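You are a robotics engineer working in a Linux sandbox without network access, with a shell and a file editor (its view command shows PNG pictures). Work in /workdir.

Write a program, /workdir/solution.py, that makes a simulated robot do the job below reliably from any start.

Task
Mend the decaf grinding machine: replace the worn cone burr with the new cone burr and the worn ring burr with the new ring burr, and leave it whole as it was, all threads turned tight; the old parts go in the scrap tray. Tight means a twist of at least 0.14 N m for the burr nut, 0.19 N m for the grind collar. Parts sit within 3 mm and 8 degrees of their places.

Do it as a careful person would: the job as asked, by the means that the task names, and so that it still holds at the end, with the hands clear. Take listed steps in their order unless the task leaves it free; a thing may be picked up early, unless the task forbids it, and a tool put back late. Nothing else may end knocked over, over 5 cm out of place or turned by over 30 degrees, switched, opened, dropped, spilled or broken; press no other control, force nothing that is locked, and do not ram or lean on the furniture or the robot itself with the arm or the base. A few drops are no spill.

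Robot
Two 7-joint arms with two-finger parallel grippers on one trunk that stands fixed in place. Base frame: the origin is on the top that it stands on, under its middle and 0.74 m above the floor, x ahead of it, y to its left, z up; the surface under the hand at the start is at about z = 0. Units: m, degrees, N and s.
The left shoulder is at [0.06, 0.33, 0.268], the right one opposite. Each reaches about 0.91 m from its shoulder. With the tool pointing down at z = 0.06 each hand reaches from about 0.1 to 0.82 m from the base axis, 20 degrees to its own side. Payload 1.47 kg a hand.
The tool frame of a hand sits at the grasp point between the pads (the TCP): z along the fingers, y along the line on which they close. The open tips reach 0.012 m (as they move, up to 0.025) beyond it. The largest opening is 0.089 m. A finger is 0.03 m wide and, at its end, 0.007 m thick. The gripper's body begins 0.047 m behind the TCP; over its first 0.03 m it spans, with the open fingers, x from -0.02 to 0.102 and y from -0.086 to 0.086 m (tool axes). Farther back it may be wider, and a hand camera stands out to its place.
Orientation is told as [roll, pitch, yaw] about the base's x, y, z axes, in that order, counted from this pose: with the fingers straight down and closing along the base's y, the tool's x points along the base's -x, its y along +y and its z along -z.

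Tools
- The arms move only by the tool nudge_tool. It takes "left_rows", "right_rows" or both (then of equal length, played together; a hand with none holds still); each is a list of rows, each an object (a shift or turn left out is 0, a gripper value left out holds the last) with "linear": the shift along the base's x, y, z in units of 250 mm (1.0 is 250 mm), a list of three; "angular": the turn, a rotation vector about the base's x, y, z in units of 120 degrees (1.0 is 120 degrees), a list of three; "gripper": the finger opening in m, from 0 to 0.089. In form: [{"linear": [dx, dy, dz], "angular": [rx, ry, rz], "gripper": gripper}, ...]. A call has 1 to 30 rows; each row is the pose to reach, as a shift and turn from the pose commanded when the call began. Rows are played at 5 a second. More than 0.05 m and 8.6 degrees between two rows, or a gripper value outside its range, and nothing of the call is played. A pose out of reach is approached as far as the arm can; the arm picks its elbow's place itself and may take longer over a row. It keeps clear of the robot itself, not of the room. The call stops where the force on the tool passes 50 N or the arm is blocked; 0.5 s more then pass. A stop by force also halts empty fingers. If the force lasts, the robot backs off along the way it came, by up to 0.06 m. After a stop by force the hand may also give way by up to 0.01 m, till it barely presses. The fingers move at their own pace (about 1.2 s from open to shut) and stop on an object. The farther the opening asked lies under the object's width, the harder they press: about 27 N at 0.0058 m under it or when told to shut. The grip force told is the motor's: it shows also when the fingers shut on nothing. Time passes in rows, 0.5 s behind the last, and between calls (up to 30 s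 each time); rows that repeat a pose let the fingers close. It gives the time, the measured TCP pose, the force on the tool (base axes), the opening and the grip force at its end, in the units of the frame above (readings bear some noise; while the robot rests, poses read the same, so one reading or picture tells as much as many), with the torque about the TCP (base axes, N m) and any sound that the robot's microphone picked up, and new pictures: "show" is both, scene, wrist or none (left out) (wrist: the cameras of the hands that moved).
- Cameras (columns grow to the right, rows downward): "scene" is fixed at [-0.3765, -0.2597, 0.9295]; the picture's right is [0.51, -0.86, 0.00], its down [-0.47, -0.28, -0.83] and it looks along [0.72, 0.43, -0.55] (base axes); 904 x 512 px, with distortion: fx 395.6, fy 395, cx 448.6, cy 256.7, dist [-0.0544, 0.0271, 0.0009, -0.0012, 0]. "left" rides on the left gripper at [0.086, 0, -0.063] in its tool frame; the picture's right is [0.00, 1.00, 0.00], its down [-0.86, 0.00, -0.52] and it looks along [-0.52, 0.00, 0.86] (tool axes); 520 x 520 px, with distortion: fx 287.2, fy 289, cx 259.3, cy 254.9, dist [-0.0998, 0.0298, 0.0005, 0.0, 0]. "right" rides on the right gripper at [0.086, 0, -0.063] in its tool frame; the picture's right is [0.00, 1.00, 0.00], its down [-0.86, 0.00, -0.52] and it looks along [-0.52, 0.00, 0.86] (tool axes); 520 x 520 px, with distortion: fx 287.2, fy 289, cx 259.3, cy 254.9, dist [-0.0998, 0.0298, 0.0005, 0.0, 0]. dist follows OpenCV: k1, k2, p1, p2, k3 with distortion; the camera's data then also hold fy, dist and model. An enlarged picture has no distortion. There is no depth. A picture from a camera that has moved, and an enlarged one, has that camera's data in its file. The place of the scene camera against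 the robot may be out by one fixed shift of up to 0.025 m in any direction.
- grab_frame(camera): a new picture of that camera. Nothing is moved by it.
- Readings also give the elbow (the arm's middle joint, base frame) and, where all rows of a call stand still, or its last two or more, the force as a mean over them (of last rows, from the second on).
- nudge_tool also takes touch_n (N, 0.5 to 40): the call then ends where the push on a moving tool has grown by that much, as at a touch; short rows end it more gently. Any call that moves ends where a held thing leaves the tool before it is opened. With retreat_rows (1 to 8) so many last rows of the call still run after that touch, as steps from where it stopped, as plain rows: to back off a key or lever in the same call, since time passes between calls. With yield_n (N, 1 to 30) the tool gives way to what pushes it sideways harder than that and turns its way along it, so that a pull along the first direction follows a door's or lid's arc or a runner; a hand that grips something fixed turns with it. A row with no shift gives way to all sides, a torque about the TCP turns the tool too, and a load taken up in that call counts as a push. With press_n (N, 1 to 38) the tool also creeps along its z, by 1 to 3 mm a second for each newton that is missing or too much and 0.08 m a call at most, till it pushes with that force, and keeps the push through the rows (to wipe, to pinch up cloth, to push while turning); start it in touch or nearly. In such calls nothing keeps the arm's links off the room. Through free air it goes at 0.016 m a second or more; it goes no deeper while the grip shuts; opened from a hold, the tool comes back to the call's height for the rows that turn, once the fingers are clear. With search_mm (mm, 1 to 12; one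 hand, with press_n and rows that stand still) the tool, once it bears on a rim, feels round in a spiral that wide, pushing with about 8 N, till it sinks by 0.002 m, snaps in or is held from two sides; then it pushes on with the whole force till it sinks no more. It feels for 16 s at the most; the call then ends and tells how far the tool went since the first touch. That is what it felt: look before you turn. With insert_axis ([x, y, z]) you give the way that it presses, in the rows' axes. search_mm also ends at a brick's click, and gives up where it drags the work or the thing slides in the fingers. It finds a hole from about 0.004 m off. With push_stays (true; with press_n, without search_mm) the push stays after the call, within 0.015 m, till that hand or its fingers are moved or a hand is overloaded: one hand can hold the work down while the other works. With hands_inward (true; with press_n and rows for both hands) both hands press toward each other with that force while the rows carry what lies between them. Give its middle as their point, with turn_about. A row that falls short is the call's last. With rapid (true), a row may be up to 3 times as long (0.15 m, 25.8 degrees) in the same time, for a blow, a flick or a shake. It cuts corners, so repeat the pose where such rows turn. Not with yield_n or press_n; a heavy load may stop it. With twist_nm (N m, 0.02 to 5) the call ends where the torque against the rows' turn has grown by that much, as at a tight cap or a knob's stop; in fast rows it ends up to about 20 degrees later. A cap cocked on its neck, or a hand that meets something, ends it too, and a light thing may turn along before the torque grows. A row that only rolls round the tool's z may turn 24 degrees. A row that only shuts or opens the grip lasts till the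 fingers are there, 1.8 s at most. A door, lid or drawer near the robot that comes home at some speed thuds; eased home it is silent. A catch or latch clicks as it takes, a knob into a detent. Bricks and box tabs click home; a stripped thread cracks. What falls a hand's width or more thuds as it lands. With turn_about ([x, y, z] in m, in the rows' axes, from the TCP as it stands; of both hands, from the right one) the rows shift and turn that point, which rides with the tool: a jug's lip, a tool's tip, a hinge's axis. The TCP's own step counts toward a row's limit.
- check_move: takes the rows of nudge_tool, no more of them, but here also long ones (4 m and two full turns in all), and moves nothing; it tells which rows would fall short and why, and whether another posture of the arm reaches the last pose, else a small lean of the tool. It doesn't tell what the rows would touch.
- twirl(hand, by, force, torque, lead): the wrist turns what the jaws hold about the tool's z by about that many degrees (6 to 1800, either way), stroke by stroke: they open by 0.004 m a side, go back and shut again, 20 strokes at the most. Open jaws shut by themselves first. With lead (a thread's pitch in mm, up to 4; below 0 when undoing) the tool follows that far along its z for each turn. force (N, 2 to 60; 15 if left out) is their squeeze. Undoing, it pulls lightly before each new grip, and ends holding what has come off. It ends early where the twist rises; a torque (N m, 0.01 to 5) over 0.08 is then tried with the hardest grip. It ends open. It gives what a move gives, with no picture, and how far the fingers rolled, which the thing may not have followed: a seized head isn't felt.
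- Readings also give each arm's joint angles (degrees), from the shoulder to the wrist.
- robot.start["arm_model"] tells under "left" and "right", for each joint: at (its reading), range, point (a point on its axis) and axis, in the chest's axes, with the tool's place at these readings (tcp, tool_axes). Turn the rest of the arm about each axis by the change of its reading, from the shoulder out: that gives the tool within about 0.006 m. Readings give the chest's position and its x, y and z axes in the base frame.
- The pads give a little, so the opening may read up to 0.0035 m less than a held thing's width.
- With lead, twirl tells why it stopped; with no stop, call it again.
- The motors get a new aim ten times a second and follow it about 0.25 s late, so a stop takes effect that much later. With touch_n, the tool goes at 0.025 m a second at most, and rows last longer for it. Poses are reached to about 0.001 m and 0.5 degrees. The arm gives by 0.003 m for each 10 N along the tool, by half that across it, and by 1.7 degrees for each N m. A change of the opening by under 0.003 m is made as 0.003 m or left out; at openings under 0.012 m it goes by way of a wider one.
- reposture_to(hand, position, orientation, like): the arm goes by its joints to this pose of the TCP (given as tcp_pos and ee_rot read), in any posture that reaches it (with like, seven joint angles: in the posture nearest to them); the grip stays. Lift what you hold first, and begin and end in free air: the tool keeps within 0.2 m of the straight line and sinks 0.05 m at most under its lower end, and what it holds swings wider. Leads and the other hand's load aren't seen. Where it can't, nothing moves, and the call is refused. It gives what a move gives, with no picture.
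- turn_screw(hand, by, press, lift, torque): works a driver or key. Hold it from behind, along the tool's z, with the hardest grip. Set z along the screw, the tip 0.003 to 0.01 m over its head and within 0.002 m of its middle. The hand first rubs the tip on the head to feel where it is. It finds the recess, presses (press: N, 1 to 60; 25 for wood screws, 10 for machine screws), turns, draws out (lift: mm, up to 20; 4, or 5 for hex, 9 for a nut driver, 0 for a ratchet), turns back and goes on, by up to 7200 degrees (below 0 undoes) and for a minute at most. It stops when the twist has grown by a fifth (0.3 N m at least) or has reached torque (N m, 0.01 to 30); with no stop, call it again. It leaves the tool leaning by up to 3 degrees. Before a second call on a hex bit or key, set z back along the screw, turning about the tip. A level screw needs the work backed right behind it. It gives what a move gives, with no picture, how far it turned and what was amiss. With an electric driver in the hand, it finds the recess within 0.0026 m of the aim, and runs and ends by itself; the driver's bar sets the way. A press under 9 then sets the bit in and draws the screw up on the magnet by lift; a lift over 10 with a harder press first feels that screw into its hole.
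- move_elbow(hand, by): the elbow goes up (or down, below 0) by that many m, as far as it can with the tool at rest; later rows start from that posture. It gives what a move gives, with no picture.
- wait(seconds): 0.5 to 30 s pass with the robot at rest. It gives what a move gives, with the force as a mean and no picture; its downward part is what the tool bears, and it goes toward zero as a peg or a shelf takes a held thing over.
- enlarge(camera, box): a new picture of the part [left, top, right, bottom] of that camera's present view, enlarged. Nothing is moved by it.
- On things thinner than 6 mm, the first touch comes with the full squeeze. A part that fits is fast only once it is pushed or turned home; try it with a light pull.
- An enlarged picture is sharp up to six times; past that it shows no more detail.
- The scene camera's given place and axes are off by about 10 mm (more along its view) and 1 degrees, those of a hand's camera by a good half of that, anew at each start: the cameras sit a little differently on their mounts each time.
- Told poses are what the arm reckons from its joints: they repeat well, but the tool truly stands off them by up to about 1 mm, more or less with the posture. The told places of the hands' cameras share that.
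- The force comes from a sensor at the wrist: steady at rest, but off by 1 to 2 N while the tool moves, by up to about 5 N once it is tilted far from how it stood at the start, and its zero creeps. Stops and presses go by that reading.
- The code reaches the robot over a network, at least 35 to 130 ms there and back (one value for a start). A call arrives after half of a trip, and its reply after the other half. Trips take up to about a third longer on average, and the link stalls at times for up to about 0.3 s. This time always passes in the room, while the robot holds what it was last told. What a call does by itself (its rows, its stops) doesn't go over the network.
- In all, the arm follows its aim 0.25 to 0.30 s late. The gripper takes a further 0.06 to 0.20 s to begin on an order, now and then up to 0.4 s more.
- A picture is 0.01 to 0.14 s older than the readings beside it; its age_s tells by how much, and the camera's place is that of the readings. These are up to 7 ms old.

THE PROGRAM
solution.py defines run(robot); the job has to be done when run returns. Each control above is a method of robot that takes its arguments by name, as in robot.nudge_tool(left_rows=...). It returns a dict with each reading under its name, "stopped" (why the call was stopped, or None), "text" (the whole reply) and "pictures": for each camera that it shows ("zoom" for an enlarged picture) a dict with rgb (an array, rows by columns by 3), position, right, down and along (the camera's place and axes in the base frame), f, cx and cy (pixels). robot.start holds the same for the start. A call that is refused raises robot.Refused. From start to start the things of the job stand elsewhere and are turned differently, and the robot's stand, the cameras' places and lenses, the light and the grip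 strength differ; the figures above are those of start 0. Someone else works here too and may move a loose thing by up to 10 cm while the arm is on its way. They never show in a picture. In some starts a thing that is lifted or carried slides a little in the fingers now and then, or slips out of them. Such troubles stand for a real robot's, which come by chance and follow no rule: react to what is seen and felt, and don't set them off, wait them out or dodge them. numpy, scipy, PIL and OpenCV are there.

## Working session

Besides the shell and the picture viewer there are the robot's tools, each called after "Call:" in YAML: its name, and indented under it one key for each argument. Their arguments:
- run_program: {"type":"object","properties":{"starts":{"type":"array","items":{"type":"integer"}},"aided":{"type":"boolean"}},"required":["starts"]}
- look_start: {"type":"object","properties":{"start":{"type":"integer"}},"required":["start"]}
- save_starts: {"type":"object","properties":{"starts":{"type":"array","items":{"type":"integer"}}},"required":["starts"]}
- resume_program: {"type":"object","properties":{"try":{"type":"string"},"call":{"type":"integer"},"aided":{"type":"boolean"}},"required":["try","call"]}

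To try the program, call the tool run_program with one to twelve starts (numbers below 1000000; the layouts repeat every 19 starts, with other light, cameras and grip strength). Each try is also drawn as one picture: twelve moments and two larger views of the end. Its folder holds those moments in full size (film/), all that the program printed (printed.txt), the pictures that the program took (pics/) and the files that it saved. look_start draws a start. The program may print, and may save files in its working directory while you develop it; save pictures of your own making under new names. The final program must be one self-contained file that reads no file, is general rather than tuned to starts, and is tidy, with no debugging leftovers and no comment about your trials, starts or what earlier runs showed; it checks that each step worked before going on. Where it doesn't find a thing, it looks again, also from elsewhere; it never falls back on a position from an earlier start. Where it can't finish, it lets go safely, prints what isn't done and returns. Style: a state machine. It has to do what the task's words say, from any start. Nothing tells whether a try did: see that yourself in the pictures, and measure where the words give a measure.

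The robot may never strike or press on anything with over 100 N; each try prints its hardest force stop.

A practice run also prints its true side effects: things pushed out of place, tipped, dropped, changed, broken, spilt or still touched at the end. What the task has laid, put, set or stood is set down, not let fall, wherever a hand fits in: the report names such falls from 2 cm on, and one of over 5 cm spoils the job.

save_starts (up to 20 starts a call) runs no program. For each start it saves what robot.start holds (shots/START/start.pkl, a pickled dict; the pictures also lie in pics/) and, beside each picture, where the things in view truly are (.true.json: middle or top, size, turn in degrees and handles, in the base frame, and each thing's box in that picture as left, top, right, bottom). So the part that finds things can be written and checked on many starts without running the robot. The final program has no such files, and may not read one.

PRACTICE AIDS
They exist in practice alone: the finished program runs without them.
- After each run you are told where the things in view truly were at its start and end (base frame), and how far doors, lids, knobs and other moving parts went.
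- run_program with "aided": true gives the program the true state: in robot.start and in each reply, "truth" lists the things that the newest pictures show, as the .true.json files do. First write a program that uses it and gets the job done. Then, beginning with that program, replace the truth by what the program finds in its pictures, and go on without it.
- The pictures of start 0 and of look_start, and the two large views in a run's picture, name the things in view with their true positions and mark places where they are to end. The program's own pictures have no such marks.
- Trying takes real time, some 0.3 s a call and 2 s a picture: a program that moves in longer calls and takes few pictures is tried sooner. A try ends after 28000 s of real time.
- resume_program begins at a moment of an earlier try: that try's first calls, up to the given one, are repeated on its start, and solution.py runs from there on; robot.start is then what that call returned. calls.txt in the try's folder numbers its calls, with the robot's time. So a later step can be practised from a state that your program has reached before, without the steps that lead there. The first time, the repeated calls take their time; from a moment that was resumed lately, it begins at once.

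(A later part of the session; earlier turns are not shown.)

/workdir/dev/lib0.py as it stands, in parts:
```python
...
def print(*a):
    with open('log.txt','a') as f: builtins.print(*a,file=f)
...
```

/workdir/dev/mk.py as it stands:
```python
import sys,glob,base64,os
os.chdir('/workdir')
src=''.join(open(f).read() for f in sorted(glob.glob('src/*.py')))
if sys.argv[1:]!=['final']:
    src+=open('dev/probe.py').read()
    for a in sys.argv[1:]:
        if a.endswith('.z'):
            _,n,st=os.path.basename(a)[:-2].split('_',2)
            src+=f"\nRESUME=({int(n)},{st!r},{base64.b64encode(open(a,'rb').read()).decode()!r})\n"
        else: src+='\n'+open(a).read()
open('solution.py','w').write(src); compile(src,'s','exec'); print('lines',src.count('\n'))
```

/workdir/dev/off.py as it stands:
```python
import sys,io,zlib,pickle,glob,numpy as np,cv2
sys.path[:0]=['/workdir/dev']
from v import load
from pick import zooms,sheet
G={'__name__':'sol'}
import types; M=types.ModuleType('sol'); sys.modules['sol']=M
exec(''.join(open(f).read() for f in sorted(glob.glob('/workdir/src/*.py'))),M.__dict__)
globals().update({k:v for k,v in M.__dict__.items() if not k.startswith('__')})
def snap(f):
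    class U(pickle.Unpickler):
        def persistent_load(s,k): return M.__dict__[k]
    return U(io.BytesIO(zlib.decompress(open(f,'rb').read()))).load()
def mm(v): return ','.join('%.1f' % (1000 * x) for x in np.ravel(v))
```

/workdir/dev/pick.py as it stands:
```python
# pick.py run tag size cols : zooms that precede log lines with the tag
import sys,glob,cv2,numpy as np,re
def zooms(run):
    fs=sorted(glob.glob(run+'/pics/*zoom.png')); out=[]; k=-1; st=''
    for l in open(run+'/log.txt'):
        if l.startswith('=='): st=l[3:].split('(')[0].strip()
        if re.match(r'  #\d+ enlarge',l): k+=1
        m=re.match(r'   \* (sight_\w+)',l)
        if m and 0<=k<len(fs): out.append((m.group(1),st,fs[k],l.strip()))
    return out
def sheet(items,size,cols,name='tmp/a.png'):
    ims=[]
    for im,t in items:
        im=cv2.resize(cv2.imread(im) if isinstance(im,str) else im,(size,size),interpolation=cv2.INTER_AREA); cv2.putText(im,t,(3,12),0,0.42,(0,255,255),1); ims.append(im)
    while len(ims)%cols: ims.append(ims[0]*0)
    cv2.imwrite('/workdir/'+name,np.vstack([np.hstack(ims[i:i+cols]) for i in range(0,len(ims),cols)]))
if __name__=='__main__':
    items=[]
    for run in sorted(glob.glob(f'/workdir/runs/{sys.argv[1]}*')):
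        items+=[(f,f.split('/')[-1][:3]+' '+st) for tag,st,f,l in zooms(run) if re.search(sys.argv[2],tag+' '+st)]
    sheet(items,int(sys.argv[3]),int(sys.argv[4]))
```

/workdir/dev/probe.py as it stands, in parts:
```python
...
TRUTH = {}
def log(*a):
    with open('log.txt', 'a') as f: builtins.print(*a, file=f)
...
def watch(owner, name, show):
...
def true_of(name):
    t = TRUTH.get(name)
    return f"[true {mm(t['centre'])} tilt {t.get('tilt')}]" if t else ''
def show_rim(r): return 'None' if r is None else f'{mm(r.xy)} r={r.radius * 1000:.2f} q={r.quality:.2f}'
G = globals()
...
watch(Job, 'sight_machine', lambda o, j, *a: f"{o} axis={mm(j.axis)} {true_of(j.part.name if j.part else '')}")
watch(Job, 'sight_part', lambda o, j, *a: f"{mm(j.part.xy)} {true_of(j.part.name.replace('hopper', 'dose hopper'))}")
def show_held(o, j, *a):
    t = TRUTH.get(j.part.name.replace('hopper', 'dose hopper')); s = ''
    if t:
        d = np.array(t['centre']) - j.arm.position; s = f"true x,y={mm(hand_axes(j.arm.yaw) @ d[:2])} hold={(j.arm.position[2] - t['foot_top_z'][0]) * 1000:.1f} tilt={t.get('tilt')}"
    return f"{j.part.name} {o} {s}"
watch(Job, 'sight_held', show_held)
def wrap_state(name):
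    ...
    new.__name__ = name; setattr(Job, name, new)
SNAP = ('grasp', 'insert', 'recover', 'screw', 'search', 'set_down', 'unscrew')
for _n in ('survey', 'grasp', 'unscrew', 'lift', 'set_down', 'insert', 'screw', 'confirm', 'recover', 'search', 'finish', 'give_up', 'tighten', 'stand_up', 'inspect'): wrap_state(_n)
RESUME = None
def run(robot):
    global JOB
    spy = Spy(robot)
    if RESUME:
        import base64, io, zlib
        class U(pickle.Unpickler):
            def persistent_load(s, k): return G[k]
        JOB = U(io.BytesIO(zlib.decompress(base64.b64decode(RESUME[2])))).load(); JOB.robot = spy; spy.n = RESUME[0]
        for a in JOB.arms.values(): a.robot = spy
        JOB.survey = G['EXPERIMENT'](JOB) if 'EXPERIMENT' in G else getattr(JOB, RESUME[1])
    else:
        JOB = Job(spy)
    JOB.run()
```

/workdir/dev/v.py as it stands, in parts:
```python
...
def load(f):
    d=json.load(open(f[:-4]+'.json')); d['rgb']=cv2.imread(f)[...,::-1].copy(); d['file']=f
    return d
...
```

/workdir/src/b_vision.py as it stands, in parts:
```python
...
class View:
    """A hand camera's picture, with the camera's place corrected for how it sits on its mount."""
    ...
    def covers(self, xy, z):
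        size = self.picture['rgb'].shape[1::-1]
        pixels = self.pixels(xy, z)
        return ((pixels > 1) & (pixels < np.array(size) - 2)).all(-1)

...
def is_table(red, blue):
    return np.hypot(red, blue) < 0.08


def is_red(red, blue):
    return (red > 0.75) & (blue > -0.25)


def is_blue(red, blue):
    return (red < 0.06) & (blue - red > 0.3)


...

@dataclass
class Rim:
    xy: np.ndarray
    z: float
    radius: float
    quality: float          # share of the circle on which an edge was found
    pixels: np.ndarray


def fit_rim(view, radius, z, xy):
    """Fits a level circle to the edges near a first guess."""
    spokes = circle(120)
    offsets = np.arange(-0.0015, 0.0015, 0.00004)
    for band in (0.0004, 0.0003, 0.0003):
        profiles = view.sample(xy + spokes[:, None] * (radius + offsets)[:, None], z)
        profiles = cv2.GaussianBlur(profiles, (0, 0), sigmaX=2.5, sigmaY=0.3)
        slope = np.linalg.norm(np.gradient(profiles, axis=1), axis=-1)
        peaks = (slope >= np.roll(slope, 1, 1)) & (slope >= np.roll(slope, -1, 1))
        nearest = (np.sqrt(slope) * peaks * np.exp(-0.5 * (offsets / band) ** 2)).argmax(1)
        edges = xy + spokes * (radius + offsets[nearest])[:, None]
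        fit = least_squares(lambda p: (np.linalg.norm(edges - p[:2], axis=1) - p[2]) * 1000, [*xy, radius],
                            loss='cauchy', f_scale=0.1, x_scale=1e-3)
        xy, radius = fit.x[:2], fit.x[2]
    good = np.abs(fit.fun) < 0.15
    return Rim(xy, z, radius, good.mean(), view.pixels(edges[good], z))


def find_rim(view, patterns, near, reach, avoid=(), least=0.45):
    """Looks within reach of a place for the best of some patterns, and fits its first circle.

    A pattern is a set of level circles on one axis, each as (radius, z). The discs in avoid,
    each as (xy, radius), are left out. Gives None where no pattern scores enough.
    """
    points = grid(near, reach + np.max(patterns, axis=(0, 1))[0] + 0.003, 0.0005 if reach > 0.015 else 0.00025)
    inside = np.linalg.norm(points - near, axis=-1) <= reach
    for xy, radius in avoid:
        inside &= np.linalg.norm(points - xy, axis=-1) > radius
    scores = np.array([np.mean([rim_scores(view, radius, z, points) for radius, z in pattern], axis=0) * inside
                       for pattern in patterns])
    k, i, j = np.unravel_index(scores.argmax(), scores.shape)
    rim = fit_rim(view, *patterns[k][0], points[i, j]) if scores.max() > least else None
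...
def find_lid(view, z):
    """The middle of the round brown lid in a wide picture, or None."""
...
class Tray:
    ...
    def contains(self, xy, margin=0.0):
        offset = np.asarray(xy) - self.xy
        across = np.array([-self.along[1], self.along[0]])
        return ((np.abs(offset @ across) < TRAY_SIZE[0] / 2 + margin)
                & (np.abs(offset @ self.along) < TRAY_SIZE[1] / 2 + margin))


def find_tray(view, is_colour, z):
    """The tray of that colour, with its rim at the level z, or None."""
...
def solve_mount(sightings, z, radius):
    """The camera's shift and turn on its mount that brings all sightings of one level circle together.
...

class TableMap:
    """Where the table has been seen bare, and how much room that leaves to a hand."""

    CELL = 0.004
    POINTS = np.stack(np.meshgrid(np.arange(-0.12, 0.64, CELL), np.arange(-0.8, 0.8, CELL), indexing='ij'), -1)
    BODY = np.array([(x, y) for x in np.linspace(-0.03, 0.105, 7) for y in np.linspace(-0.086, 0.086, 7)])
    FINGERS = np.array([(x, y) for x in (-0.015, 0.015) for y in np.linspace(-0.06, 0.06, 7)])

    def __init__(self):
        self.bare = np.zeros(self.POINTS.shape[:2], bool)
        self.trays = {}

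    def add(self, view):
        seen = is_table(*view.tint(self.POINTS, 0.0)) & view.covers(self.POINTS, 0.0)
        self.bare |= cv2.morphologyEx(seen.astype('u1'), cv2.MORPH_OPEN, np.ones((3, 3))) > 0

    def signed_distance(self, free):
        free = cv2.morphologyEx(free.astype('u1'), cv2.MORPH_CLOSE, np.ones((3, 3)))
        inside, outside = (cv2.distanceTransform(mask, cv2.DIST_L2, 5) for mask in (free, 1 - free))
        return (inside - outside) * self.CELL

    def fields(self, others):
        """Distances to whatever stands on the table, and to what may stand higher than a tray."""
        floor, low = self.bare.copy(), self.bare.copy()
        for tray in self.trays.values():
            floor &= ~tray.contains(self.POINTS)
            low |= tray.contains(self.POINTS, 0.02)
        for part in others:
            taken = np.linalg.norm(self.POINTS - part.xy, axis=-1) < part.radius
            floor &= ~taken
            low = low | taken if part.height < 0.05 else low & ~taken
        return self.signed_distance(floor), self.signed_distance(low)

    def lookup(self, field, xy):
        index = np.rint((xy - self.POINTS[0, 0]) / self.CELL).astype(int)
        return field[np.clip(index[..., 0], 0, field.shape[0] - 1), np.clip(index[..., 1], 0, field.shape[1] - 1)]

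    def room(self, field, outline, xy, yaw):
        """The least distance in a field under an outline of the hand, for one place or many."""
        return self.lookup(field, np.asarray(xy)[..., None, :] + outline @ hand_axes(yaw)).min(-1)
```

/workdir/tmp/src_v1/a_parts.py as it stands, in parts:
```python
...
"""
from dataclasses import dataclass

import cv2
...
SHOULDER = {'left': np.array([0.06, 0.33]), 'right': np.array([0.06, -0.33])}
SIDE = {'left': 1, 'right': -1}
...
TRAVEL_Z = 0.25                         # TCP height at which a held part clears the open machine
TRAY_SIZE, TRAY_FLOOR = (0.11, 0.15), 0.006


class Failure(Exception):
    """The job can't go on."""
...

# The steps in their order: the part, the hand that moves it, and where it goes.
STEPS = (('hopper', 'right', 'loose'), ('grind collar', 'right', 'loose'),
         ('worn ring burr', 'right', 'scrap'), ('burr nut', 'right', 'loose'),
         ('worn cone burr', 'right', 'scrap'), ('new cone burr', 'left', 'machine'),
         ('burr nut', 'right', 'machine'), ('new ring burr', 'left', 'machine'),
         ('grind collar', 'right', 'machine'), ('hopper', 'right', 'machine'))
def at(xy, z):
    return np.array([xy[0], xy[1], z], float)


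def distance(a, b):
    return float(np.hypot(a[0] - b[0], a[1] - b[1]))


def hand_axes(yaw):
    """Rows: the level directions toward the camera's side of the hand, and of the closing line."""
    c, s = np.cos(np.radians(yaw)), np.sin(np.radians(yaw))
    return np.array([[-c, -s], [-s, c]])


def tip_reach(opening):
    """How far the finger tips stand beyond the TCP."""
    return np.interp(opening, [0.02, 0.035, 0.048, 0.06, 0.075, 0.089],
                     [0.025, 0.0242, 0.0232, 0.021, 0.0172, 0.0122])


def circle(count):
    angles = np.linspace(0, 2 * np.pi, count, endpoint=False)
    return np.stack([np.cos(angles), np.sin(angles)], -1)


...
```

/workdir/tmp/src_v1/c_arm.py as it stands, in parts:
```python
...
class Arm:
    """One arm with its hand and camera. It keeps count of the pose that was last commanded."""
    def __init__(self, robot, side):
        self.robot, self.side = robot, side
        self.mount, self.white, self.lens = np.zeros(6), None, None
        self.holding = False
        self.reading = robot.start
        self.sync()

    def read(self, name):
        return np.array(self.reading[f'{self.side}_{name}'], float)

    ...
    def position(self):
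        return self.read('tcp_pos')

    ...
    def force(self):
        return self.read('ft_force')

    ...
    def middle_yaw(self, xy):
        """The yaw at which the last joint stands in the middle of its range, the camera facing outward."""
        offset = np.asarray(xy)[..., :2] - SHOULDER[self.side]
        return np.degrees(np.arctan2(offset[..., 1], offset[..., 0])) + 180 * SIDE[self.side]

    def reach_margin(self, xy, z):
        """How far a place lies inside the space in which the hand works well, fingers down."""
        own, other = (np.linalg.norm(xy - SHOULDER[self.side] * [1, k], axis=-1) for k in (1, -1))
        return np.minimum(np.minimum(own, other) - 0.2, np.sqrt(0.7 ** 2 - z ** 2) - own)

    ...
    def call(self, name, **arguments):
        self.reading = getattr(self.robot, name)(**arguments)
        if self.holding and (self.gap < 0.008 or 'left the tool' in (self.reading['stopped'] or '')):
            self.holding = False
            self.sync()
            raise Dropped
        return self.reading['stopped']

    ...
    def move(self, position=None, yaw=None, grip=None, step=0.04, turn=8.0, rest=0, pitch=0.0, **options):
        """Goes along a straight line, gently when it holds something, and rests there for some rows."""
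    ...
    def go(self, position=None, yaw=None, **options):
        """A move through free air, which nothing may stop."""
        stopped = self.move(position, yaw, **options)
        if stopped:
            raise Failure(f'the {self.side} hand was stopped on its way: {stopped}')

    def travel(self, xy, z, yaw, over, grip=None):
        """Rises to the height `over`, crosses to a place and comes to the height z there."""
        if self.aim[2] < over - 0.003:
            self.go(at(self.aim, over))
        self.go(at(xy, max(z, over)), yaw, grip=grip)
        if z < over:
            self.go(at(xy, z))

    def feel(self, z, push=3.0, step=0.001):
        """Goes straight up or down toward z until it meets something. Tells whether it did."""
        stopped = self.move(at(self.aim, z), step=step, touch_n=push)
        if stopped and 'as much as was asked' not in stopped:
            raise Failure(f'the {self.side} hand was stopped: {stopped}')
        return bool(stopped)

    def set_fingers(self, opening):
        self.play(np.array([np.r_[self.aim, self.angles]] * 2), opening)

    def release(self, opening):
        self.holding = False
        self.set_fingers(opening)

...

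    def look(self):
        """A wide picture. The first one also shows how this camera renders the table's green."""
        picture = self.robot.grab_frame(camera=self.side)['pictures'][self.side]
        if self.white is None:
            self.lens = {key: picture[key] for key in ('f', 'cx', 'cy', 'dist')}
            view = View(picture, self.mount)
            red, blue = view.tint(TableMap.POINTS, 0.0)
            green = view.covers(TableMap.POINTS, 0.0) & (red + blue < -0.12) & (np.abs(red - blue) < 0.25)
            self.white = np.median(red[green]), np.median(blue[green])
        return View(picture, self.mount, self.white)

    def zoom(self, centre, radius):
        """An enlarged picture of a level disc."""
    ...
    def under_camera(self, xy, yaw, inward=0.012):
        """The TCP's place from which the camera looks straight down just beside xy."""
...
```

View /workdir/tmp/a.png

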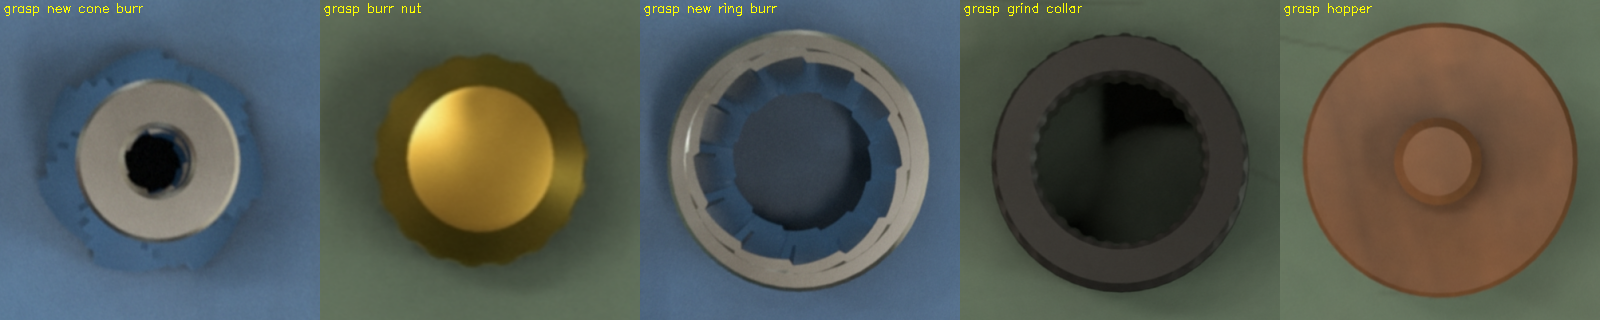

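```bash
cd /workdir; python3 - <<'E'
import pickle
s=pickle.load(open('shots/3/start.pkl','rb'))
m=s['arm_model']['right']
print(m.keys() if isinstance(m,dict) else m)
for k,v in m.items():
    if isinstance(v,list) and isinstance(v[0],dict): print([x['range'] for x in v])
    else: print(k,v)
E
python3 - <<'E'
import json,glob
for i in range(19):
    t={}
    for c in ('scene','left','right'):
        for x in json.load(open(f'/workdir/shots/{i}/pics/000_{c}.true.json'))['things']: t[x['name']]=x
    g=lambda n:(t[n].get('centre') or t[n].get('top'))[:2] if n in t else None
    print(i,'axis',g('dose hopper'),'yaw',t['decaf grinder']['yaw'],'scrap',g('burr scrap tray'),'spares',g('spares tray'),'leaf',g('burr change leaflet'),t['burr change leaflet']['yaw'],[(n,g(n)) for n in t if 'basket' in n or 'tub' in n or 'bin' in n])
E
```

```text
dict_keys(['at', 'range', 'point', 'axis', 'slides', 'tcp', 'tool_axes'])
at [45.52, 3.54, 0.61, 79.9, -0.07, 96.55, -133.85]
range [[-175.0, 175.0], [-116.0, 118.0], [-175.0, 175.0], [-3.0, 181.0], [-175.0, 175.0], [-95.0, 178.0], [-175.0, 175.0]]
point [[0.06, -0.33, 0.0], [0.06, -0.33, 0.0], [0.0727, -0.3171, 0.2925], [0.109, -0.2793, 0.2892], [0.3387, -0.0405, 0.4054], [0.3387, -0.0405, 0.4054], [0.3914, 0.0143, 0.3084]]
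axis [[0.0, 0.0, 1.0], [-0.7135, 0.7006, 0.0], [0.0432, 0.044, 0.9981], [-0.7209, 0.6931, 0.0007], [0.6886, 0.7161, 0.1144], [-0.7208, 0.6932, -0.0006], [0.0006, -0.0002, -1.0]]
slides [False, False, False, False, False, False, False]
tcp [0.3915, 0.0142, 0.1586]
tool_axes [[-1.0, 0.0005, -0.0006], [0.0005, 1.0, -0.0002], [0.0006, -0.0002, -1.0]]
0 axis [0.295, 0.055] yaw -42.0 scrap [0.302, -0.285] spares None leaf [0.595, -0.054] -92.0 []
1 axis [0.24, 0.195] yaw -103.0 scrap [0.301, -0.2] spares None leaf [0.571, -0.097] -87.0 []
2 axis [0.216, 0.134] yaw -51.0 scrap [0.251, -0.31] spares None leaf [0.54, -0.184] -91.0 []
3 axis [0.234, 0.157] yaw -96.0 scrap [0.304, -0.335] spares [0.301, 0.37] leaf [0.564, -0.177] -95.0 [('laundry basket', [0.306, 0.598])]
4 axis [0.236, 0.082] yaw -126.0 scrap [0.301, -0.242] spares None leaf [0.58, -0.051] -88.0 []
5 axis [0.271, -0.017] yaw -103.0 scrap [0.302, -0.333] spares None leaf [0.599, -0.283] -90.0 []
6 axis [0.177, 0.071] yaw -81.0 scrap [0.303, -0.281] spares None leaf [0.56, -0.141] -87.0 []
7 axis [0.285, 0.089] yaw -106.0 scrap [0.254, -0.374] spares None leaf [0.543, -0.126] -90.0 []
8 axis [0.212, -0.05] yaw -73.0 scrap [0.301, -0.348] spares None leaf [0.573, -0.099] -96.0 []
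9 axis [0.228, -0.007] yaw -105.0 scrap [0.304, -0.222] spares None leaf [0.563, -0.127] -88.0 []
10 axis [0.236, -0.088] yaw -124.0 scrap [0.255, -0.376] spares None leaf [0.548, -0.092] -93.0 []
11 axis [0.151, 0.126] yaw -111.0 scrap [0.301, -0.287] spares [0.301, 0.37] leaf [0.598, -0.107] -89.0 [('laundry basket', [0.306, 0.598])]
12 axis [0.305, 0.231] yaw -87.0 scrap [0.304, -0.224] spares None leaf [0.572, 0.007] -94.0 []
13 axis [0.171, -0.048] yaw -95.0 scrap [0.301, -0.31] spares None leaf [0.553, -0.123] -89.0 []
14 axis [0.214, 0.022] yaw -140.0 scrap [0.254, -0.323] spares None leaf [0.523, -0.245] -92.0 []
15 axis [0.243, 0.033] yaw -131.0 scrap [0.301, -0.313] spares None leaf [0.56, -0.085] -86.0 []
16 axis [0.29, -0.046] yaw -54.0 scrap [0.301, -0.334] spares None leaf [0.582, -0.199] -91.0 []
17 axis [0.26, 0.081] yaw -68.0 scrap [0.303, -0.264] spares [0.304, 0.34] leaf [0.569, -0.184] -87.0 []
18 axis [0.291, -0.007] yaw -107.0 scrap [0.301, -0.215] spares None leaf [0.581, -0.017] -96.0 []
```

```bash
cd /workdir; python3 - <<'E'
s=open('src/a_parts.py').read()
a=s.index('@dataclass\nclass Part'); b=s.index('# The steps in their order')
s=s[:a]+'''@dataclass
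class Part:
    name: str
    height: float           # from its foot to its top
    width: float            # between the pads
    radius: float           # of its widest place
    hold: float             # height of the TCP over its foot when it is gripped
    seat: float             # height of its foot when it is home in the machine
    entry: float            # height of its foot where it is stopped if it is off the axis
    rims: tuple             # circles seen from above, as (radius, height over its foot)
    probe: float            # finger opening at which the tips land on its top
    pitch: float = 0.0      # of its thread, for one turn
    start: float = 0.0      # height of its foot at the start of the thread
    tight: float = 0.0      # N m
    place: str = 'machine'  # or 'loose', 'hand', 'scrap'
    xy: np.ndarray = None   # where it was last seen outside the machine
    foot: float = None      # height of its foot now

    def __post_init__(self):
        self.foot = self.seat if self.place == 'machine' else TRAY_FLOOR

    @property
    def opening(self):
        return min(self.width + 0.024, 0.089)

    def pattern(self, foot):
        return [(radius, foot + height) for radius, height in self.rims]


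def make_parts():
    ring = dict(height=0.022, width=0.048, radius=0.024, hold=0.035, seat=0.140, entry=0.150,
                rims=((0.0234, 0.022), (0.0186, 0.021)), probe=0.036)
    cone = dict(height=0.024, width=0.020, radius=0.0155, hold=0.0415, seat=0.140, entry=0.174,
                rims=((0.0102, 0.024), (0.0047, 0.024)), probe=0.013)
    parts = [
        Part('hopper', height=0.079, width=0.060, radius=0.030, hold=0.039, seat=0.167, entry=0.179,
             rims=((0.0301, 0.064), (0.0074, 0.079)), probe=0.0),
        Part('grind collar', height=0.036, width=0.063, radius=0.0315, hold=0.029, seat=0.143, entry=0.156,
             rims=((0.0205, 0.036), (0.0297, 0.030)), probe=0.044, pitch=0.002, start=0.1495, tight=0.19),
        Part('burr nut', height=0.015, width=0.020, radius=0.0105, hold=0.027, seat=0.164, entry=0.175,
             rims=((0.0071, 0.015), (0.0104, 0.010)), probe=0.0, pitch=0.00125, start=0.1716, tight=0.14),
        Part('worn ring burr', **ring), Part('worn cone burr', **cone),
        Part('new ring burr', **ring, place='loose'), Part('new cone burr', **cone, place='loose')]
    return {part.name: part for part in parts}


'''+s[b:]
s=s.replace("TRAY_SIZE, TRAY_FLOOR = (0.11, 0.15), 0.006\n","""TRAY_SIZE, TRAY_FLOOR = (0.11, 0.15), 0.006
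SWING = 140                             # how far the wrist rolls to either side of its middle
SHAFT_TOP, SEAT_RIM = (0.00305, 0.174), (0.0272, 0.150)     # circles of the bare machine: radius, z
""").replace("from dataclasses import dataclass\n","from collections import Counter\nfrom dataclasses import dataclass\n")
open('src/a_parts.py','w').write(s)

s=open('src/b_vision.py').read()
a=s.index('class TableMap:')
s=s[:a]+'''class TableMap:
    """Where the table has been seen bare, where the trays stand, and the room that is left to a hand."""

    CELL = 0.004
    POINTS = np.stack(np.meshgrid(np.arange(-0.12, 0.64, CELL), np.arange(-0.8, 0.8, CELL), indexing='ij'), -1)
    BODY = np.array([(x, y) for x in np.linspace(-0.03, 0.105, 7) for y in np.linspace(-0.086, 0.086, 7)])

    def __init__(self):
        self.bare = np.zeros(self.POINTS.shape[:2], bool)
        self.trays = {}

    @staticmethod
    def fingers(opening):
        return np.array([(x, y) for x in (-0.015, 0.015) for y in np.linspace(-1, 1, 9) * (opening / 2 + 0.014)])

    def disc(self, xy, radius):
        return np.linalg.norm(self.POINTS - xy, axis=-1) < radius

    def add(self, view, renew=None):
        """Takes in a wide picture. What it shows within the disc `renew` replaces what was known."""
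        covered = view.covers(self.POINTS, 0.0)
        seen = is_table(*view.tint(self.POINTS, 0.0)) & covered
        if renew:
            self.bare &= ~(self.disc(*renew) & covered)
        self.bare |= cv2.morphologyEx(seen.astype('u1'), cv2.MORPH_OPEN, np.ones((3, 3))) > 0
        found = {name: find_tray(view, is_colour, z)
                 for name, is_colour, z in (('scrap', is_red, 0.024), ('spares', is_blue, 0.014))}
        found = {name: tray for name, tray in found.items() if tray}
        self.trays.update(found)
        return found

    @property
    def front(self):
        """How far ahead the table goes."""
        return self.POINTS[self.bare.sum(1) > 40, 0, 0].max()

    def signed_distance(self, free):
        free = np.pad(cv2.morphologyEx(free.astype('u1'), cv2.MORPH_CLOSE, np.ones((3, 3))), 1)
        inside, outside = (cv2.distanceTransform(mask, cv2.DIST_L2, 5) for mask in (free, 1 - free))
        return (inside - outside)[1:-1, 1:-1] * self.CELL

    def fields(self, own, others):
        """Distances to what is in the way of a part on the table, of the fingers, and of the hand's body."""
        floor = self.bare | self.disc(own.xy, own.radius + 0.03) if own.place == 'loose' else self.bare.copy()
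        fingers = floor.copy()
        for tray in self.trays.values():
            floor &= ~tray.contains(self.POINTS)
            fingers |= tray.contains(self.POINTS, 0.02)
        body = fingers.copy()
        for part in others:
            taken = self.disc(part.xy, part.radius)
            floor &= ~taken
            fingers &= ~taken
            body = body | self.disc(part.xy, part.radius + 0.02) if part.height < 0.05 else body & ~taken
        return [self.signed_distance(free) for free in (floor, fingers, body)]

    def lookup(self, field, xy):
        index = np.rint((xy - self.POINTS[0, 0]) / self.CELL).astype(int)
        return field[np.clip(index[..., 0], 0, field.shape[0] - 1), np.clip(index[..., 1], 0, field.shape[1] - 1)]

    def room(self, field, outline, xy, yaw):
        """The least distance in a field under an outline of the hand, for one place or many."""
        return self.lookup(field, np.asarray(xy)[..., None, :] + outline @ hand_axes(yaw)).min(-1)


'''
open('src/b_vision.py','w').write(s)

s=open('src/c_arm.py').read()
s=s.replace("        self.holding = False\n        self.reading = robot.start","        self.holding = False\n        self.held_gap = self.free_force = 0.0\n        self.reading = robot.start")
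s=s.replace("(self.gap < 0.008 or 'left the tool'","(self.gap < self.held_gap - 0.007 or 'left the tool'")
a=s.index('    def release('); b=s.index('    def look(')
s=s[:a]+'''    def shut(self):
        self.free_force = self.force[2]
        self.set_fingers(0.0)
        self.held_gap = self.gap

    def release(self, opening):
        self.holding = False
        self.set_fingers(opening)

    def is_fast(self):
        """Tries what the fingers hold with a light pull, and tells whether it resists."""
        rest = at(self.aim, self.position[2])
        self.go(rest + [0, 0, 0.002], rest=2)
        fast = self.free_force - self.force[2] > 3.0
        self.go(rest)
        return fast

'''+s[b:]
s=s.replace("        return np.minimum(np.minimum(own, other) - 0.2, np.sqrt(0.7 ** 2 - z ** 2) - own)",
"        return np.minimum.reduce([own - 0.2, other - 0.2, np.sqrt(0.7 ** 2 - z ** 2) - own, xy[..., 0] - 0.08])")
open('src/c_arm.py','w').write(s)
E
cat > src/d_job.py <<'E'
# ------------------------------------------------------------------------------ the job

class Job:
    """The state machine. Each state is a method that gives the next state, or None at the end."""

    def __init__(self, robot):
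        self.robot = robot
        self.arms = {side: Arm(robot, side) for side in SIDE}
        self.parts = make_parts()
        self.map = TableMap()
        self.steps = list(STEPS)
        self.axis = None                    # of the machine's shaft
        self.arm = self.part = self.goal = None
        self.hold = self.offset = 0.0       # how the part sits in the hand: under the TCP, and beside it
        self.first_seen = None              # where the camera saw it in the hand at the grasp
        self.tries = Counter()
        self.trouble = None

    def run(self):
        state = self.survey
        while state:
            try:
                state = state()
            except Dropped:
                state = self.recover
            except (Failure, self.robot.Refused) as error:
                state = None if self.trouble else self.give_up
                self.trouble = self.trouble or str(error)

    def count(self, what, limit):
        """Counts a try within the present step, and ends the job when there have been too many."""
        self.tries[what] += 1
        if self.tries[what] > limit:
            raise Failure(f'could not {what}' + (f' the {self.part.name}' if self.part else ''))

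    # -------------------------------------------------------------------------- places

    def fitted(self, name):
        return self.parts[name].place == 'machine'

    @property
    def clear_z(self):
        """The height at which the hand may cross the table."""
        return 0.31 if self.fitted('hopper') else TRAVEL_Z

    def stand_by(self, arm):
        arm.travel([0.26, 0.52 * SIDE[arm.side]], 0.42, 180 * SIDE[arm.side], self.clear_z)

    def other_parts(self):
        return [part for part in self.parts.values()
                if part is not self.part and part.place in ('loose', 'scrap') and part.xy is not None]

    def look_margin(self, xy, yaw, inward=0.012):
        """How well the hand can stand to look down on a place: within reach, and over the table."""
        place = self.arm.under_camera(xy, yaw, inward)
        ahead = place[..., 0] + (self.map.BODY @ hand_axes(yaw))[:, 0].max()
        return np.minimum(self.arm.reach_margin(place, self.clear_z), self.map.front + 0.03 - ahead)

    def look_yaw(self, xy, wish, inward=0.012):
        """The yaw nearest to a wish at which the hand can look down on a place."""
        yaws = self.arm.middle_yaw(xy) + np.linspace(-SWING, SWING, 21)
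        return max(yaws, key=lambda yaw: min(self.look_margin(xy, yaw, inward), 0.01) - 1e-5 * abs(yaw - wish))

    def grip_yaw(self, xy):
        """A yaw at which the fingers and the hand have room at a place on the table or in a tray."""
        table = self.map
        _, fingers, body = table.fields(self.part, self.other_parts())

        def score(yaw):
            room = min(table.room(body, table.BODY, xy, yaw),
                       table.room(fingers, table.fingers(self.part.opening), xy, yaw))
            return min(room, 0.02) + 0.3 * min(self.look_margin(xy, yaw), 0.01) - 1e-5 * abs(yaw - self.arm.yaw)
        return max(self.arm.middle_yaw(xy) + np.linspace(-SWING, SWING, 21), key=score)

    def parking_room(self, places, yaw, fields):
        table, (floor, fingers, body) = self.map, fields
        return np.minimum.reduce([table.lookup(floor, places) - self.part.radius - 0.015,
                                  table.room(floor, table.fingers(self.part.opening), places, yaw),
                                  table.room(body, table.BODY, places, yaw),
                                  self.look_margin(places, yaw) + 0.02])

    def choose_parking(self):
        """A bare place on the table, and a yaw, that leave room for the fingers and the hand."""
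        arm = self.arm
        fields = self.map.fields(self.part, self.other_parts())
        places = self.map.POINTS[::2, ::2].reshape(-1, 2)
        places = places[(self.map.lookup(fields[0], places) > self.part.radius + 0.015)
                        & (arm.reach_margin(places, TRAVEL_Z) > 0.01)]
        best = (-1.0, None, None)
        for yaw in SIDE[arm.side] * np.arange(0, 450, 15.0):
            room = self.parking_room(places, yaw, fields)
            score = np.minimum(room, 0.025) + 0.01 * room
            score[np.abs(yaw - arm.middle_yaw(places)) > SWING] = -1.0
            if len(places) and score.max() > best[0]:
                best = (score.max(), places[score.argmax()], yaw)
        if best[0] < 0:
            raise Failure(f'no room on the table for the {self.part.name}')
        return best[1:]

    def search_places(self, xy):
        """That place, and then places all over the table that the arm reaches, the nearest first."""
        places = np.array([(x, y) for x in (0.15, 0.3) for y in np.linspace(-0.6, 0.6, 9)])
        places = sorted(places[self.arm.reach_margin(places, self.clear_z) > -0.04], key=lambda p: distance(p, xy))
        return [np.asarray(xy)] + places

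    # -------------------------------------------------------------------------- looking

    def hover(self, xy, wish, inward=0.012, z=None):
        """Brings the camera over a place, or as near to it as the arm reaches."""
        arm = self.arm
        yaw = self.look_yaw(xy, wish, inward)
        place, home = arm.under_camera(xy, yaw, inward), np.array([0.28, 0.1 * SIDE[arm.side]])
        while arm.reach_margin(place, self.clear_z) < -0.01:
            place = place + 0.05 * (home - place)
        if z is not None:
            _, fingers, _ = self.map.fields(self.part, self.other_parts())
            if self.map.room(fingers, self.map.fingers(0.089), place, yaw) < 0.01 or self.fitted('hopper'):
                z = None
        arm.travel(place, z or self.clear_z, yaw, self.clear_z)

    def calibrate(self, arm):
        """Finds how the hand's camera sits on its mount, from views of the lid all round."""
        radius, z = self.parts['hopper'].pattern(self.parts['hopper'].seat)[0]
        sizes = [[(radius * scale, z)] for scale in np.arange(0.9, 1.12, 0.015)]
        sightings = []
        for turn, high, aside in ((-110, 1, 0), (-110, 0, 0), (-40, 0, 0.02), (-20, 1, -0.035),
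                                  (20, 1, 0.035), (40, 0, -0.02), (110, 0, 0), (110, 1, 0)):
            yaw = arm.middle_yaw(self.axis) + turn
            place = arm.under_camera(self.axis, yaw, 0.02) + aside * hand_axes(yaw)[1]
            ceiling = np.sqrt(max(0.7 ** 2 - distance(place, SHOULDER[arm.side]) ** 2, 0))
            arm.move(at(place, np.clip(ceiling, 0.32, 0.46 if high else 0.32)), yaw, rest=1)
            view = arm.zoom(at(self.axis, z), 0.046)
            rim = find_rim(view, sizes, self.axis, 0.022)
            if rim and rim.quality > 0.5:
                sightings.append((view.picture, rim))
                arm.mount, self.axis, misses = solve_mount(sightings, z, radius)
        return len(sightings) >= 6 and max(misses) < 0.0008

    def machine_pattern(self):
        """The circles that the machine shows from above, as far as it is built."""
        hopper, collar, nut = (self.parts[name] for name in ('hopper', 'grind collar', 'burr nut'))
        if self.fitted('hopper'):
            return hopper.pattern(hopper.foot)
        return [nut.pattern(nut.foot)[0] if self.fitted('burr nut') else SHAFT_TOP,
                collar.pattern(collar.foot)[0] if self.fitted('grind collar') else SEAT_RIM]

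    def sight_machine(self, wish):
        """Measures the machine's axis with the working hand. Looks farther afield if it has been moved."""
        pattern = self.machine_pattern()
        z = pattern[0][1]
        for place in self.search_places(self.axis):
            self.hover(self.axis, wish)
            view = self.arm.zoom(at(self.axis, z), 0.04)
            for circles in (pattern, pattern[::-1]):
                rim = find_rim(view, [circles], self.axis, 0.01)
                if rim and rim.quality > 0.6:
                    self.axis = rim.xy
                    return
            self.hover(place, wish, 0.07)
            rim = find_rim(self.arm.look(), [pattern], place, 0.15)
            if rim:
                self.axis = rim.xy
                self.map.bare &= ~self.map.disc(self.axis, 0.11)
                self.map.add(self.arm.look())
        raise Failure('the grinder was not found')

    def sight_part(self, wish):
        """Measures where a loose part stands, and on what. Tells whether it is there."""
        part = self.part
        self.hover(part.xy, wish, z=0.15)
        view = self.arm.zoom(at(part.xy, part.foot + part.rims[0][1]), part.radius + 0.016)
        around = part.xy + (part.radius + np.array([0.008, 0.01, 0.012]))[:, None, None] * circle(60)
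        tint = view.tint(around, 0.0)
        part.foot = TRAY_FLOOR if (is_blue(*tint) | is_red(*tint)).mean() > 0.6 else 0.0
        rim = find_rim(view, [part.pattern(part.foot)], part.xy, 0.01)
        if not rim or rim.quality < 0.55:
            return False
        part.xy = rim.xy
        return True

    def seen_in_hand(self):
        """The height of the TCP over the held part's foot as the camera sees it, or None."""
        arm, part = self.arm, self.part
        (radius, height), ahead = part.rims[0], hand_axes(arm.yaw)[0]
        top = arm.position[2] - part.hold + height
        xy = arm.position[:2] + self.offset * ahead
        view = arm.zoom(at(xy, top - 0.008), part.radius + 0.02)
        slides = np.arange(-0.003, height - part.hold + tip_reach(part.width) - 0.002, 0.0015)
        rim = find_rim(view, [[(radius, top - slide)] for slide in slides], xy, 0.008, least=0.35)
        if not rim:
            return None
        camera = view.position
        z = camera[2] - (camera[2] - rim.z) * ((camera[:2] - xy) @ ahead) / ((camera[:2] - rim.xy) @ ahead)
        return arm.position[2] - z + height

    def sight_held(self):
        """Measures whether the part has slid in the fingers. Tells whether it was seen."""
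        seen = self.seen_in_hand()
        if seen is None or self.first_seen is None:
            return False
        if abs(seen - self.first_seen) > 0.0012:
            self.hold, self.first_seen = self.hold + seen - self.first_seen, seen
        return True

    # -------------------------------------------------------------------------- threads

    def centre(self):
        """Lets the hand go to where the gripped part has drawn it, so that it doesn't push the machine."""
        arm = self.arm
        closing = hand_axes(arm.yaw)[1]
        self.axis = self.axis + closing * (closing @ (arm.position[:2] - self.axis))
        arm.go(at(self.axis - self.offset * hand_axes(arm.yaw)[0], arm.aim[2]), rest=1)

    def regrip(self, turn):
        """Takes a new grip on a part in the machine, with the wrist that far from its middle."""
        arm, part = self.arm, self.part
        arm.release(part.width + 0.012)
        arm.go(yaw=arm.middle_yaw(self.axis) + turn, turn=22)
        arm.go(at(self.axis, part.foot + part.hold), rest=1)
        self.hold, self.offset = part.hold, 0.0
        arm.shut()
        if abs(arm.gap - part.width) > 0.006:
            raise Failure(f'lost the grip on the {part.name}')
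        self.centre()

    def stroke(self, angle, turn=22, **options):
        """Turns the gripped part along its thread; above 0 undoes. Tells whether the twist stopped it."""
        arm, part = self.arm, self.part
        foot = float(np.clip(part.foot + part.pitch * angle / 360, part.seat, part.start + 0.001))
        yaw = arm.yaw
        stopped = arm.move(arm.aim + [0, 0, foot - part.foot], yaw + angle, turn=turn, **options)
        part.foot += (foot - part.foot) * (arm.yaw - yaw) / angle
        if stopped and 'torque grew' not in stopped:
            raise Failure(f'the {part.name} would not turn: {stopped}')
        return bool(stopped)

    # -------------------------------------------------------------------------- states

    def survey(self):
        """Finds the grinder and the trays, calibrates both cameras and maps the bare table."""
        self.count('find the grinder', 3)
        self.axis = None
        pictures = {}
        for arm in self.arms.values():
            self.stand_by(arm)
            pictures[arm] = [arm.look().picture]
        hopper = self.parts['hopper']
        for arm in self.arms.values():
            side = SIDE[arm.side]
            for k, place in enumerate(([0.28, 0.17 * side], [0.26, -0.02 * side], [0.2, 0.3 * side])):
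                if k and self.axis is not None:
                    break
                arm.go(at(place, 0.48), 180 * side)
                view = arm.look()
                pictures[arm].append(view.picture)
                if self.axis is None:
                    self.axis = find_lid(view, hopper.seat + hopper.rims[0][1])
            if self.axis is None or not self.calibrate(arm):
                arm.mount = np.zeros(6)
                self.stand_by(arm)
                return self.survey
            pictures[arm].append(arm.look().picture)
            self.stand_by(arm)
        for arm, taken in pictures.items():
            for picture in reversed(taken):
                self.map.add(View(picture, arm.mount, arm.white))
        return self.next_step

    def next_step(self):
        if not self.steps:
            return self.finish
        name, side, self.goal = self.steps[0]
        if self.arm and self.arm.side != side:
            self.stand_by(self.arm)
        self.part, self.arm = self.parts[name], self.arms[side]
        self.tries.clear()
        return self.search if self.part.place == 'loose' and self.part.xy is None else self.grasp

    def step_done(self):
        self.steps.pop(0)
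        return self.next_step

    def search(self):
        """Looks for a loose part: where it should be first, and then all over the table."""
        arm, part = self.arm, self.part
        self.count('find', 5)
        if part.xy is None:
            spares = self.map.trays.get('spares')
            part.xy = spares.xy if spares else np.array([0.3, 0.33])
        avoid = [(other.xy, other.radius) for other in self.other_parts()]
        for place in self.search_places(part.xy):
            self.hover(place, arm.yaw, 0.07)
            self.map.add(arm.look())
            view = arm.zoom(at(place, 0.03), 0.13)
            rim = find_rim(view, [part.pattern(0.0), part.pattern(TRAY_FLOOR)], place, 0.115, avoid)
            if rim:
                part.xy = rim.xy
                if self.sight_part(self.grip_yaw(part.xy)):
                    return self.grasp
                avoid.append((rim.xy, 0.01))
        raise Failure(f'the {part.name} was not found')

    def grasp(self):
        """Looks at the part from above, comes down round it and shuts the fingers."""
        arm, part = self.arm, self.part
        self.count('grasp', 8)
        fitted = part.place == 'machine'
        if fitted:
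            yaw = arm.middle_yaw(self.axis) - SWING if part.pitch else self.look_yaw(self.axis, arm.yaw)
            self.sight_machine(yaw)
        else:
            yaw = self.grip_yaw(part.xy)
            if not self.sight_part(yaw):
                return self.search
        xy = self.axis if fitted else part.xy
        arm.go(at(xy, arm.aim[2]), yaw, grip=part.opening)
        arm.go(at(xy, part.foot + part.height + tip_reach(part.opening) + 0.01), rest=1)
        if not arm.feel(part.foot + part.hold, push=4, step=0.004):
            arm.shut()
            self.hold = arm.position[2] - part.foot
            self.offset = float(hand_axes(yaw)[0] @ (xy - arm.position[:2]))
            self.first_seen = self.seen_in_hand()
            seen = self.first_seen is None or abs(self.first_seen - self.hold) < 0.004
            if abs(arm.gap - part.width) < 0.004 and seen:
                return self.loosen if fitted else self.lift
            arm.release(part.opening)
        arm.go(at(arm.aim, self.clear_z))
        return self.grasp

    def loosen(self):
        """Unscrews the gripped part, stroke by stroke, until it gives to a light pull."""
        arm, part = self.arm, self.part
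        self.centre()
        while arm.is_fast() and part.pitch:
            self.count('unscrew', 14)
            if arm.yaw > arm.middle_yaw(self.axis):
                self.regrip(-SWING)
            self.stroke(2 * SWING)
        arm.holding = True
        if arm.feel(part.entry + self.hold + 0.003, push=5, step=0.002):
            self.count('free', 4)
            arm.go(at(arm.aim, part.foot + self.hold))
            self.regrip(-SWING)
            if part.pitch:
                self.stroke(2 * SWING)
            return self.loosen
        return self.lift

    def lift(self):
        arm, part = self.arm, self.part
        arm.holding, part.place = True, 'hand'
        arm.go(at(arm.aim, TRAVEL_Z))
        self.sight_held()
        return self.insert if self.goal == 'machine' else self.set_down

    def set_down(self):
        """Stands the held part in the scrap tray or on a bare place of the table."""
        arm, part = self.arm, self.part
        self.count('set down', 8)
        xy, yaw, foot = self.scrap_place() if self.goal == 'scrap' else self.parking_place()
        arm.travel(xy, foot + self.hold + 0.03, yaw, TRAVEL_Z)
        self.sight_held()
        if not arm.feel(foot + self.hold + 0.004, step=0.003):
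            arm.feel(foot + part.hold - 0.008, push=2)
        arm.release(part.width + 0.014)
        part.place, part.xy, part.foot = 'loose', arm.position[:2], foot
        arm.go(at(arm.aim, TRAVEL_Z))
        if self.goal == 'machine':
            return self.grasp
        if not self.sight_part(yaw):
            return self.search
        part.place = self.goal
        return self.step_done

    def parking_place(self):
        """A place on the table for the held part, seen to be bare just now."""
        while True:
            xy, yaw = self.choose_parking()
            self.hover(xy, yaw, 0.05)
            self.map.add(self.arm.look(), renew=(xy, self.part.radius + 0.02))
            if self.parking_room(xy, yaw, self.map.fields(self.part, self.other_parts())) > -0.004:
                return xy, yaw, 0.0
            self.count('set down', 8)

    def scrap_place(self):
        """A free place in the scrap tray, which is looked for anew."""
        last = self.map.trays.get('scrap')
        for place in self.search_places(last.xy if last else [0.3, -0.3]):
            self.hover(place, self.arm.yaw, 0.07)
            tray = self.map.add(self.arm.look()).get('scrap')
            if tray:
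                ends = [tray.xy + side * (0.05 - self.part.radius) * tray.along for side in (1, -1)]
                xy = max(ends, key=lambda end: min([1.0] + [distance(end, p.xy) for p in self.other_parts()]))
                return xy, self.grip_yaw(xy), TRAY_FLOOR
        raise Failure('the scrap tray was not found')

    def insert(self):
        """Lowers the held part into the machine by feel, trying to each side of the axis if it is stopped."""
        arm, part = self.arm, self.part
        self.count('insert', 6)
        yaw = arm.middle_yaw(self.axis) + SWING if part.pitch else self.look_yaw(self.axis, arm.yaw)
        self.sight_machine(yaw)
        arm.go(at(self.axis, arm.aim[2]), yaw)
        target = part.start or part.seat
        aside = (0.0009 if self.tries['insert'] % 2 else 0.0018) * circle(6)[[0, 3, 1, 4, 2, 5]]
        for nudge in np.r_[[(0, 0)], aside]:
            xy = self.axis + (nudge - [self.offset, 0]) @ hand_axes(yaw)
            if not nudge.any():
                arm.go(at(xy, part.entry + self.hold + 0.02))
                self.sight_held()
            arm.go(at(xy, part.entry + self.hold + 0.003), rest=2)
            arm.feel(target + part.hold - 0.004)
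            part.foot = arm.position[2] - self.hold
            if part.foot < target + 0.4 * min(part.entry - target, 0.01):
                return self.screw if part.pitch else self.let_go
            arm.go(at(arm.aim, part.entry + self.hold + 0.003))
        arm.go(at(arm.aim, TRAVEL_Z))
        return self.insert if self.tries['insert'] % 2 else self.set_down

    def screw(self):
        """Starts the thread, runs the part down it and tightens it."""
        arm, part = self.arm, self.part
        arm.go(arm.position - [0, 0, 0.0005])
        self.stroke(-2 * SWING, turn=12)
        arm.is_fast()
        arm.holding, part.place = False, 'machine'
        while part.foot > part.seat + 1.3 * part.pitch:
            self.regrip(SWING)
            self.stroke(-2 * SWING)
        stops = 0
        while stops < 2:
            self.count('tighten', 14)
            self.regrip(90)
            stops = stops + 1 if self.stroke(-170, turn=6, twist_nm=part.tight + 0.08) else 0
        return self.let_go

    def let_go(self):
        """Opens the hand and feels whether the part's top is as low as it is when the part is home."""
        arm, part = self.arm, self.part
        arm.release(part.opening)
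        part.place = 'machine'
        top = part.height + tip_reach(part.probe)
        arm.go(at(self.axis, max(part.foot, part.seat) + top + 0.008))
        arm.set_fingers(part.probe)
        touched = arm.feel(part.seat + top - 0.005)
        foot = arm.position[2] - top
        arm.go(at(arm.aim, self.clear_z))
        part.foot = part.seat
        if touched and foot < part.seat + 0.001:
            return self.step_done
        part.foot = max(foot, part.seat)
        return self.grasp

    def recover(self):
        """The part has left the fingers. Looks for it in the machine, and then on the table."""
        arm, part = self.arm, self.part
        self.count('keep hold of', 5)
        part.place, part.xy = 'loose', arm.position[:2]
        arm.release(part.opening)
        arm.go(at(arm.aim, max(arm.aim[2], 0.31)))
        arm.look()
        if distance(part.xy, self.axis) < 0.05:
            part.place = 'machine'
            self.hover(self.axis, arm.yaw)
            view = arm.zoom(at(self.axis, 0.17), 0.05)
            levels = np.arange(part.seat, part.entry + 0.002, 0.003)
            rim = find_rim(view, [part.pattern(foot) for foot in levels], self.axis, 0.003, least=0.55)
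            if rim and rim.quality > 0.6:
                part.foot = part.start or part.seat
                return self.grasp
            part.place = 'loose'
        return self.search

    def finish(self):
        for arm in self.arms.values():
            self.stand_by(arm)
        print('The grinder has its new burrs and is whole again.')

    def give_up(self):
        print('Not done:', self.trouble)
        self.arm and self.arm.look()


def run(robot):
    Job(robot).run()
E
python3 - <<'E'
s=open('/workdir/dev/probe.py').read()
s=s.replace("f'{mm(r.xy)} r={r.radius * 1000:.2f} q={r.quality:.2f}'","f'{mm(r.xy)} z={r.z * 1000:.0f} r={r.radius * 1000:.2f} q={r.quality:.2f} s={r.score:.2f}'")
s=s.replace("watch(Job, 'sight_held', show_held)","watch(Job, 'seen_in_hand', lambda o, j: show_held(o and round(o * 1000, 1), j) + f' believed off={j.offset * 1000:.1f} hold={j.hold * 1000:.1f}')\nwatch(Arm, 'is_fast', lambda o, a: o)")
s=s.replace("""f"{mm(j.part.xy)} {true_of(j.part.name.replace""","""f"{o} {mm(j.part.xy)} foot {j.part.foot} {true_of(j.part.name.replace""")
s=s.replace("'tighten', 'stand_up', 'inspect')","'tighten', 'stand_up', 'inspect', 'loosen', 'let_go')").replace("'set_down', 'unscrew')\nfor","'set_down', 'loosen')\nfor")
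s=s.replace("    JOB.run()","    JOB.run()\n    log('END', spy.t, JOB.trouble); log('TRUTH', {k: v for k, v in TRUTH.items() if 'burr' in k or 'collar' in k or 'hopper' in k})")
open('/workdir/dev/probe.py','w').write(s)
s=open('/workdir/dev/pick.py').read()
s=s.replace(r"(sight_\w+)",r"(sight_\w+|seen_in_hand)")
open('/workdir/dev/pick.py','w').write(s)
E
sed -i 's/if own.place == .loose. else self.bare.copy()/if own.place == "loose" and own.xy is not None else self.bare.copy()/' src/b_vision.py
python3 dev/mk.py; python3 -m pyflakes solution.py 2>&1 | head
cat > dev/t5.py <<'E'
from off import *
import time
for run in ('022_start3','022_start7','022_start13'):
    j=snap(sorted(glob.glob(f'/workdir/runs/{run}/snap*'))[0]); j.parts=make_parts()
    for n in ('hopper','grind collar','burr nut'):
        j.part=j.parts[n]; j.part.place='hand'; t=time.time(); xy,yaw=j.choose_parking()
        print(run,mm(j.axis),n,mm(xy),yaw,mm(j.parking_room(xy,yaw,j.map.fields(j.part,j.other_parts()))),j.map.front,round(time.time()-t,2)); j.part.place='loose'; j.part.xy=xy; print('   ',j.grip_yaw(xy))
E
cd dev; python3 t5.py
```

```text
lines 1107
python3.13: No module named pyflakes
022_start3 234.7,157.0 hopper 256.0,-88.0 -0.0 108.0 0.4360000000000005 0.09
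    -185.00461319592452
022_start3 234.7,157.0 grind collar 160.0,-144.0 -0.0 35.0 0.4360000000000005 0.06
    -6.264004148523924
022_start3 234.7,157.0 burr nut 296.0,-192.0 -270.0 42.5 0.4360000000000005 0.11
    -247.68321975239598
022_start7 285.6,88.4 hopper 216.0,-128.0 -15.0 87.1 0.38800000000000046 0.05
    -183.67809171302628
022_start7 285.6,88.4 grind collar 272.0,-224.0 -270.0 31.9 0.38800000000000046 0.04
    -265.4349488229219
022_start7 285.6,88.4 burr nut 128.0,128.0 -15.0 25.6 0.38800000000000046 0.07
    -14.445103466044657
022_start13 170.8,-47.7 hopper 264.0,128.0 -90.0 88.0 0.4400000000000005 0.08
    -184.0089010984997
022_start13 170.8,-47.7 grind collar 104.0,120.0 -90.0 43.2 0.4400000000000005 0.06
    -95.58450227698695
022_start13 170.8,-47.7 burr nut 272.0,-160.0 -255.0 46.5 0.4400000000000005 0.11
    -183.27433455708177
```

```bash
cd /workdir; python3 - <<'E'
s=open('src/d_job.py').read()
s=s.replace("""            if self.map.room(fingers, self.map.fingers(0.089), place, yaw) < 0.01 or self.fitted('hopper'):
""","""            room = self.map.room(fingers, self.map.fingers(0.089), place, yaw)
            if room < 0.01 or abs(yaw - wish) > 20 or self.fitted('hopper'):
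""")
open('src/d_job.py','w').write(s)
E
python3 dev/mk.py
```

```text
lines 1108
```

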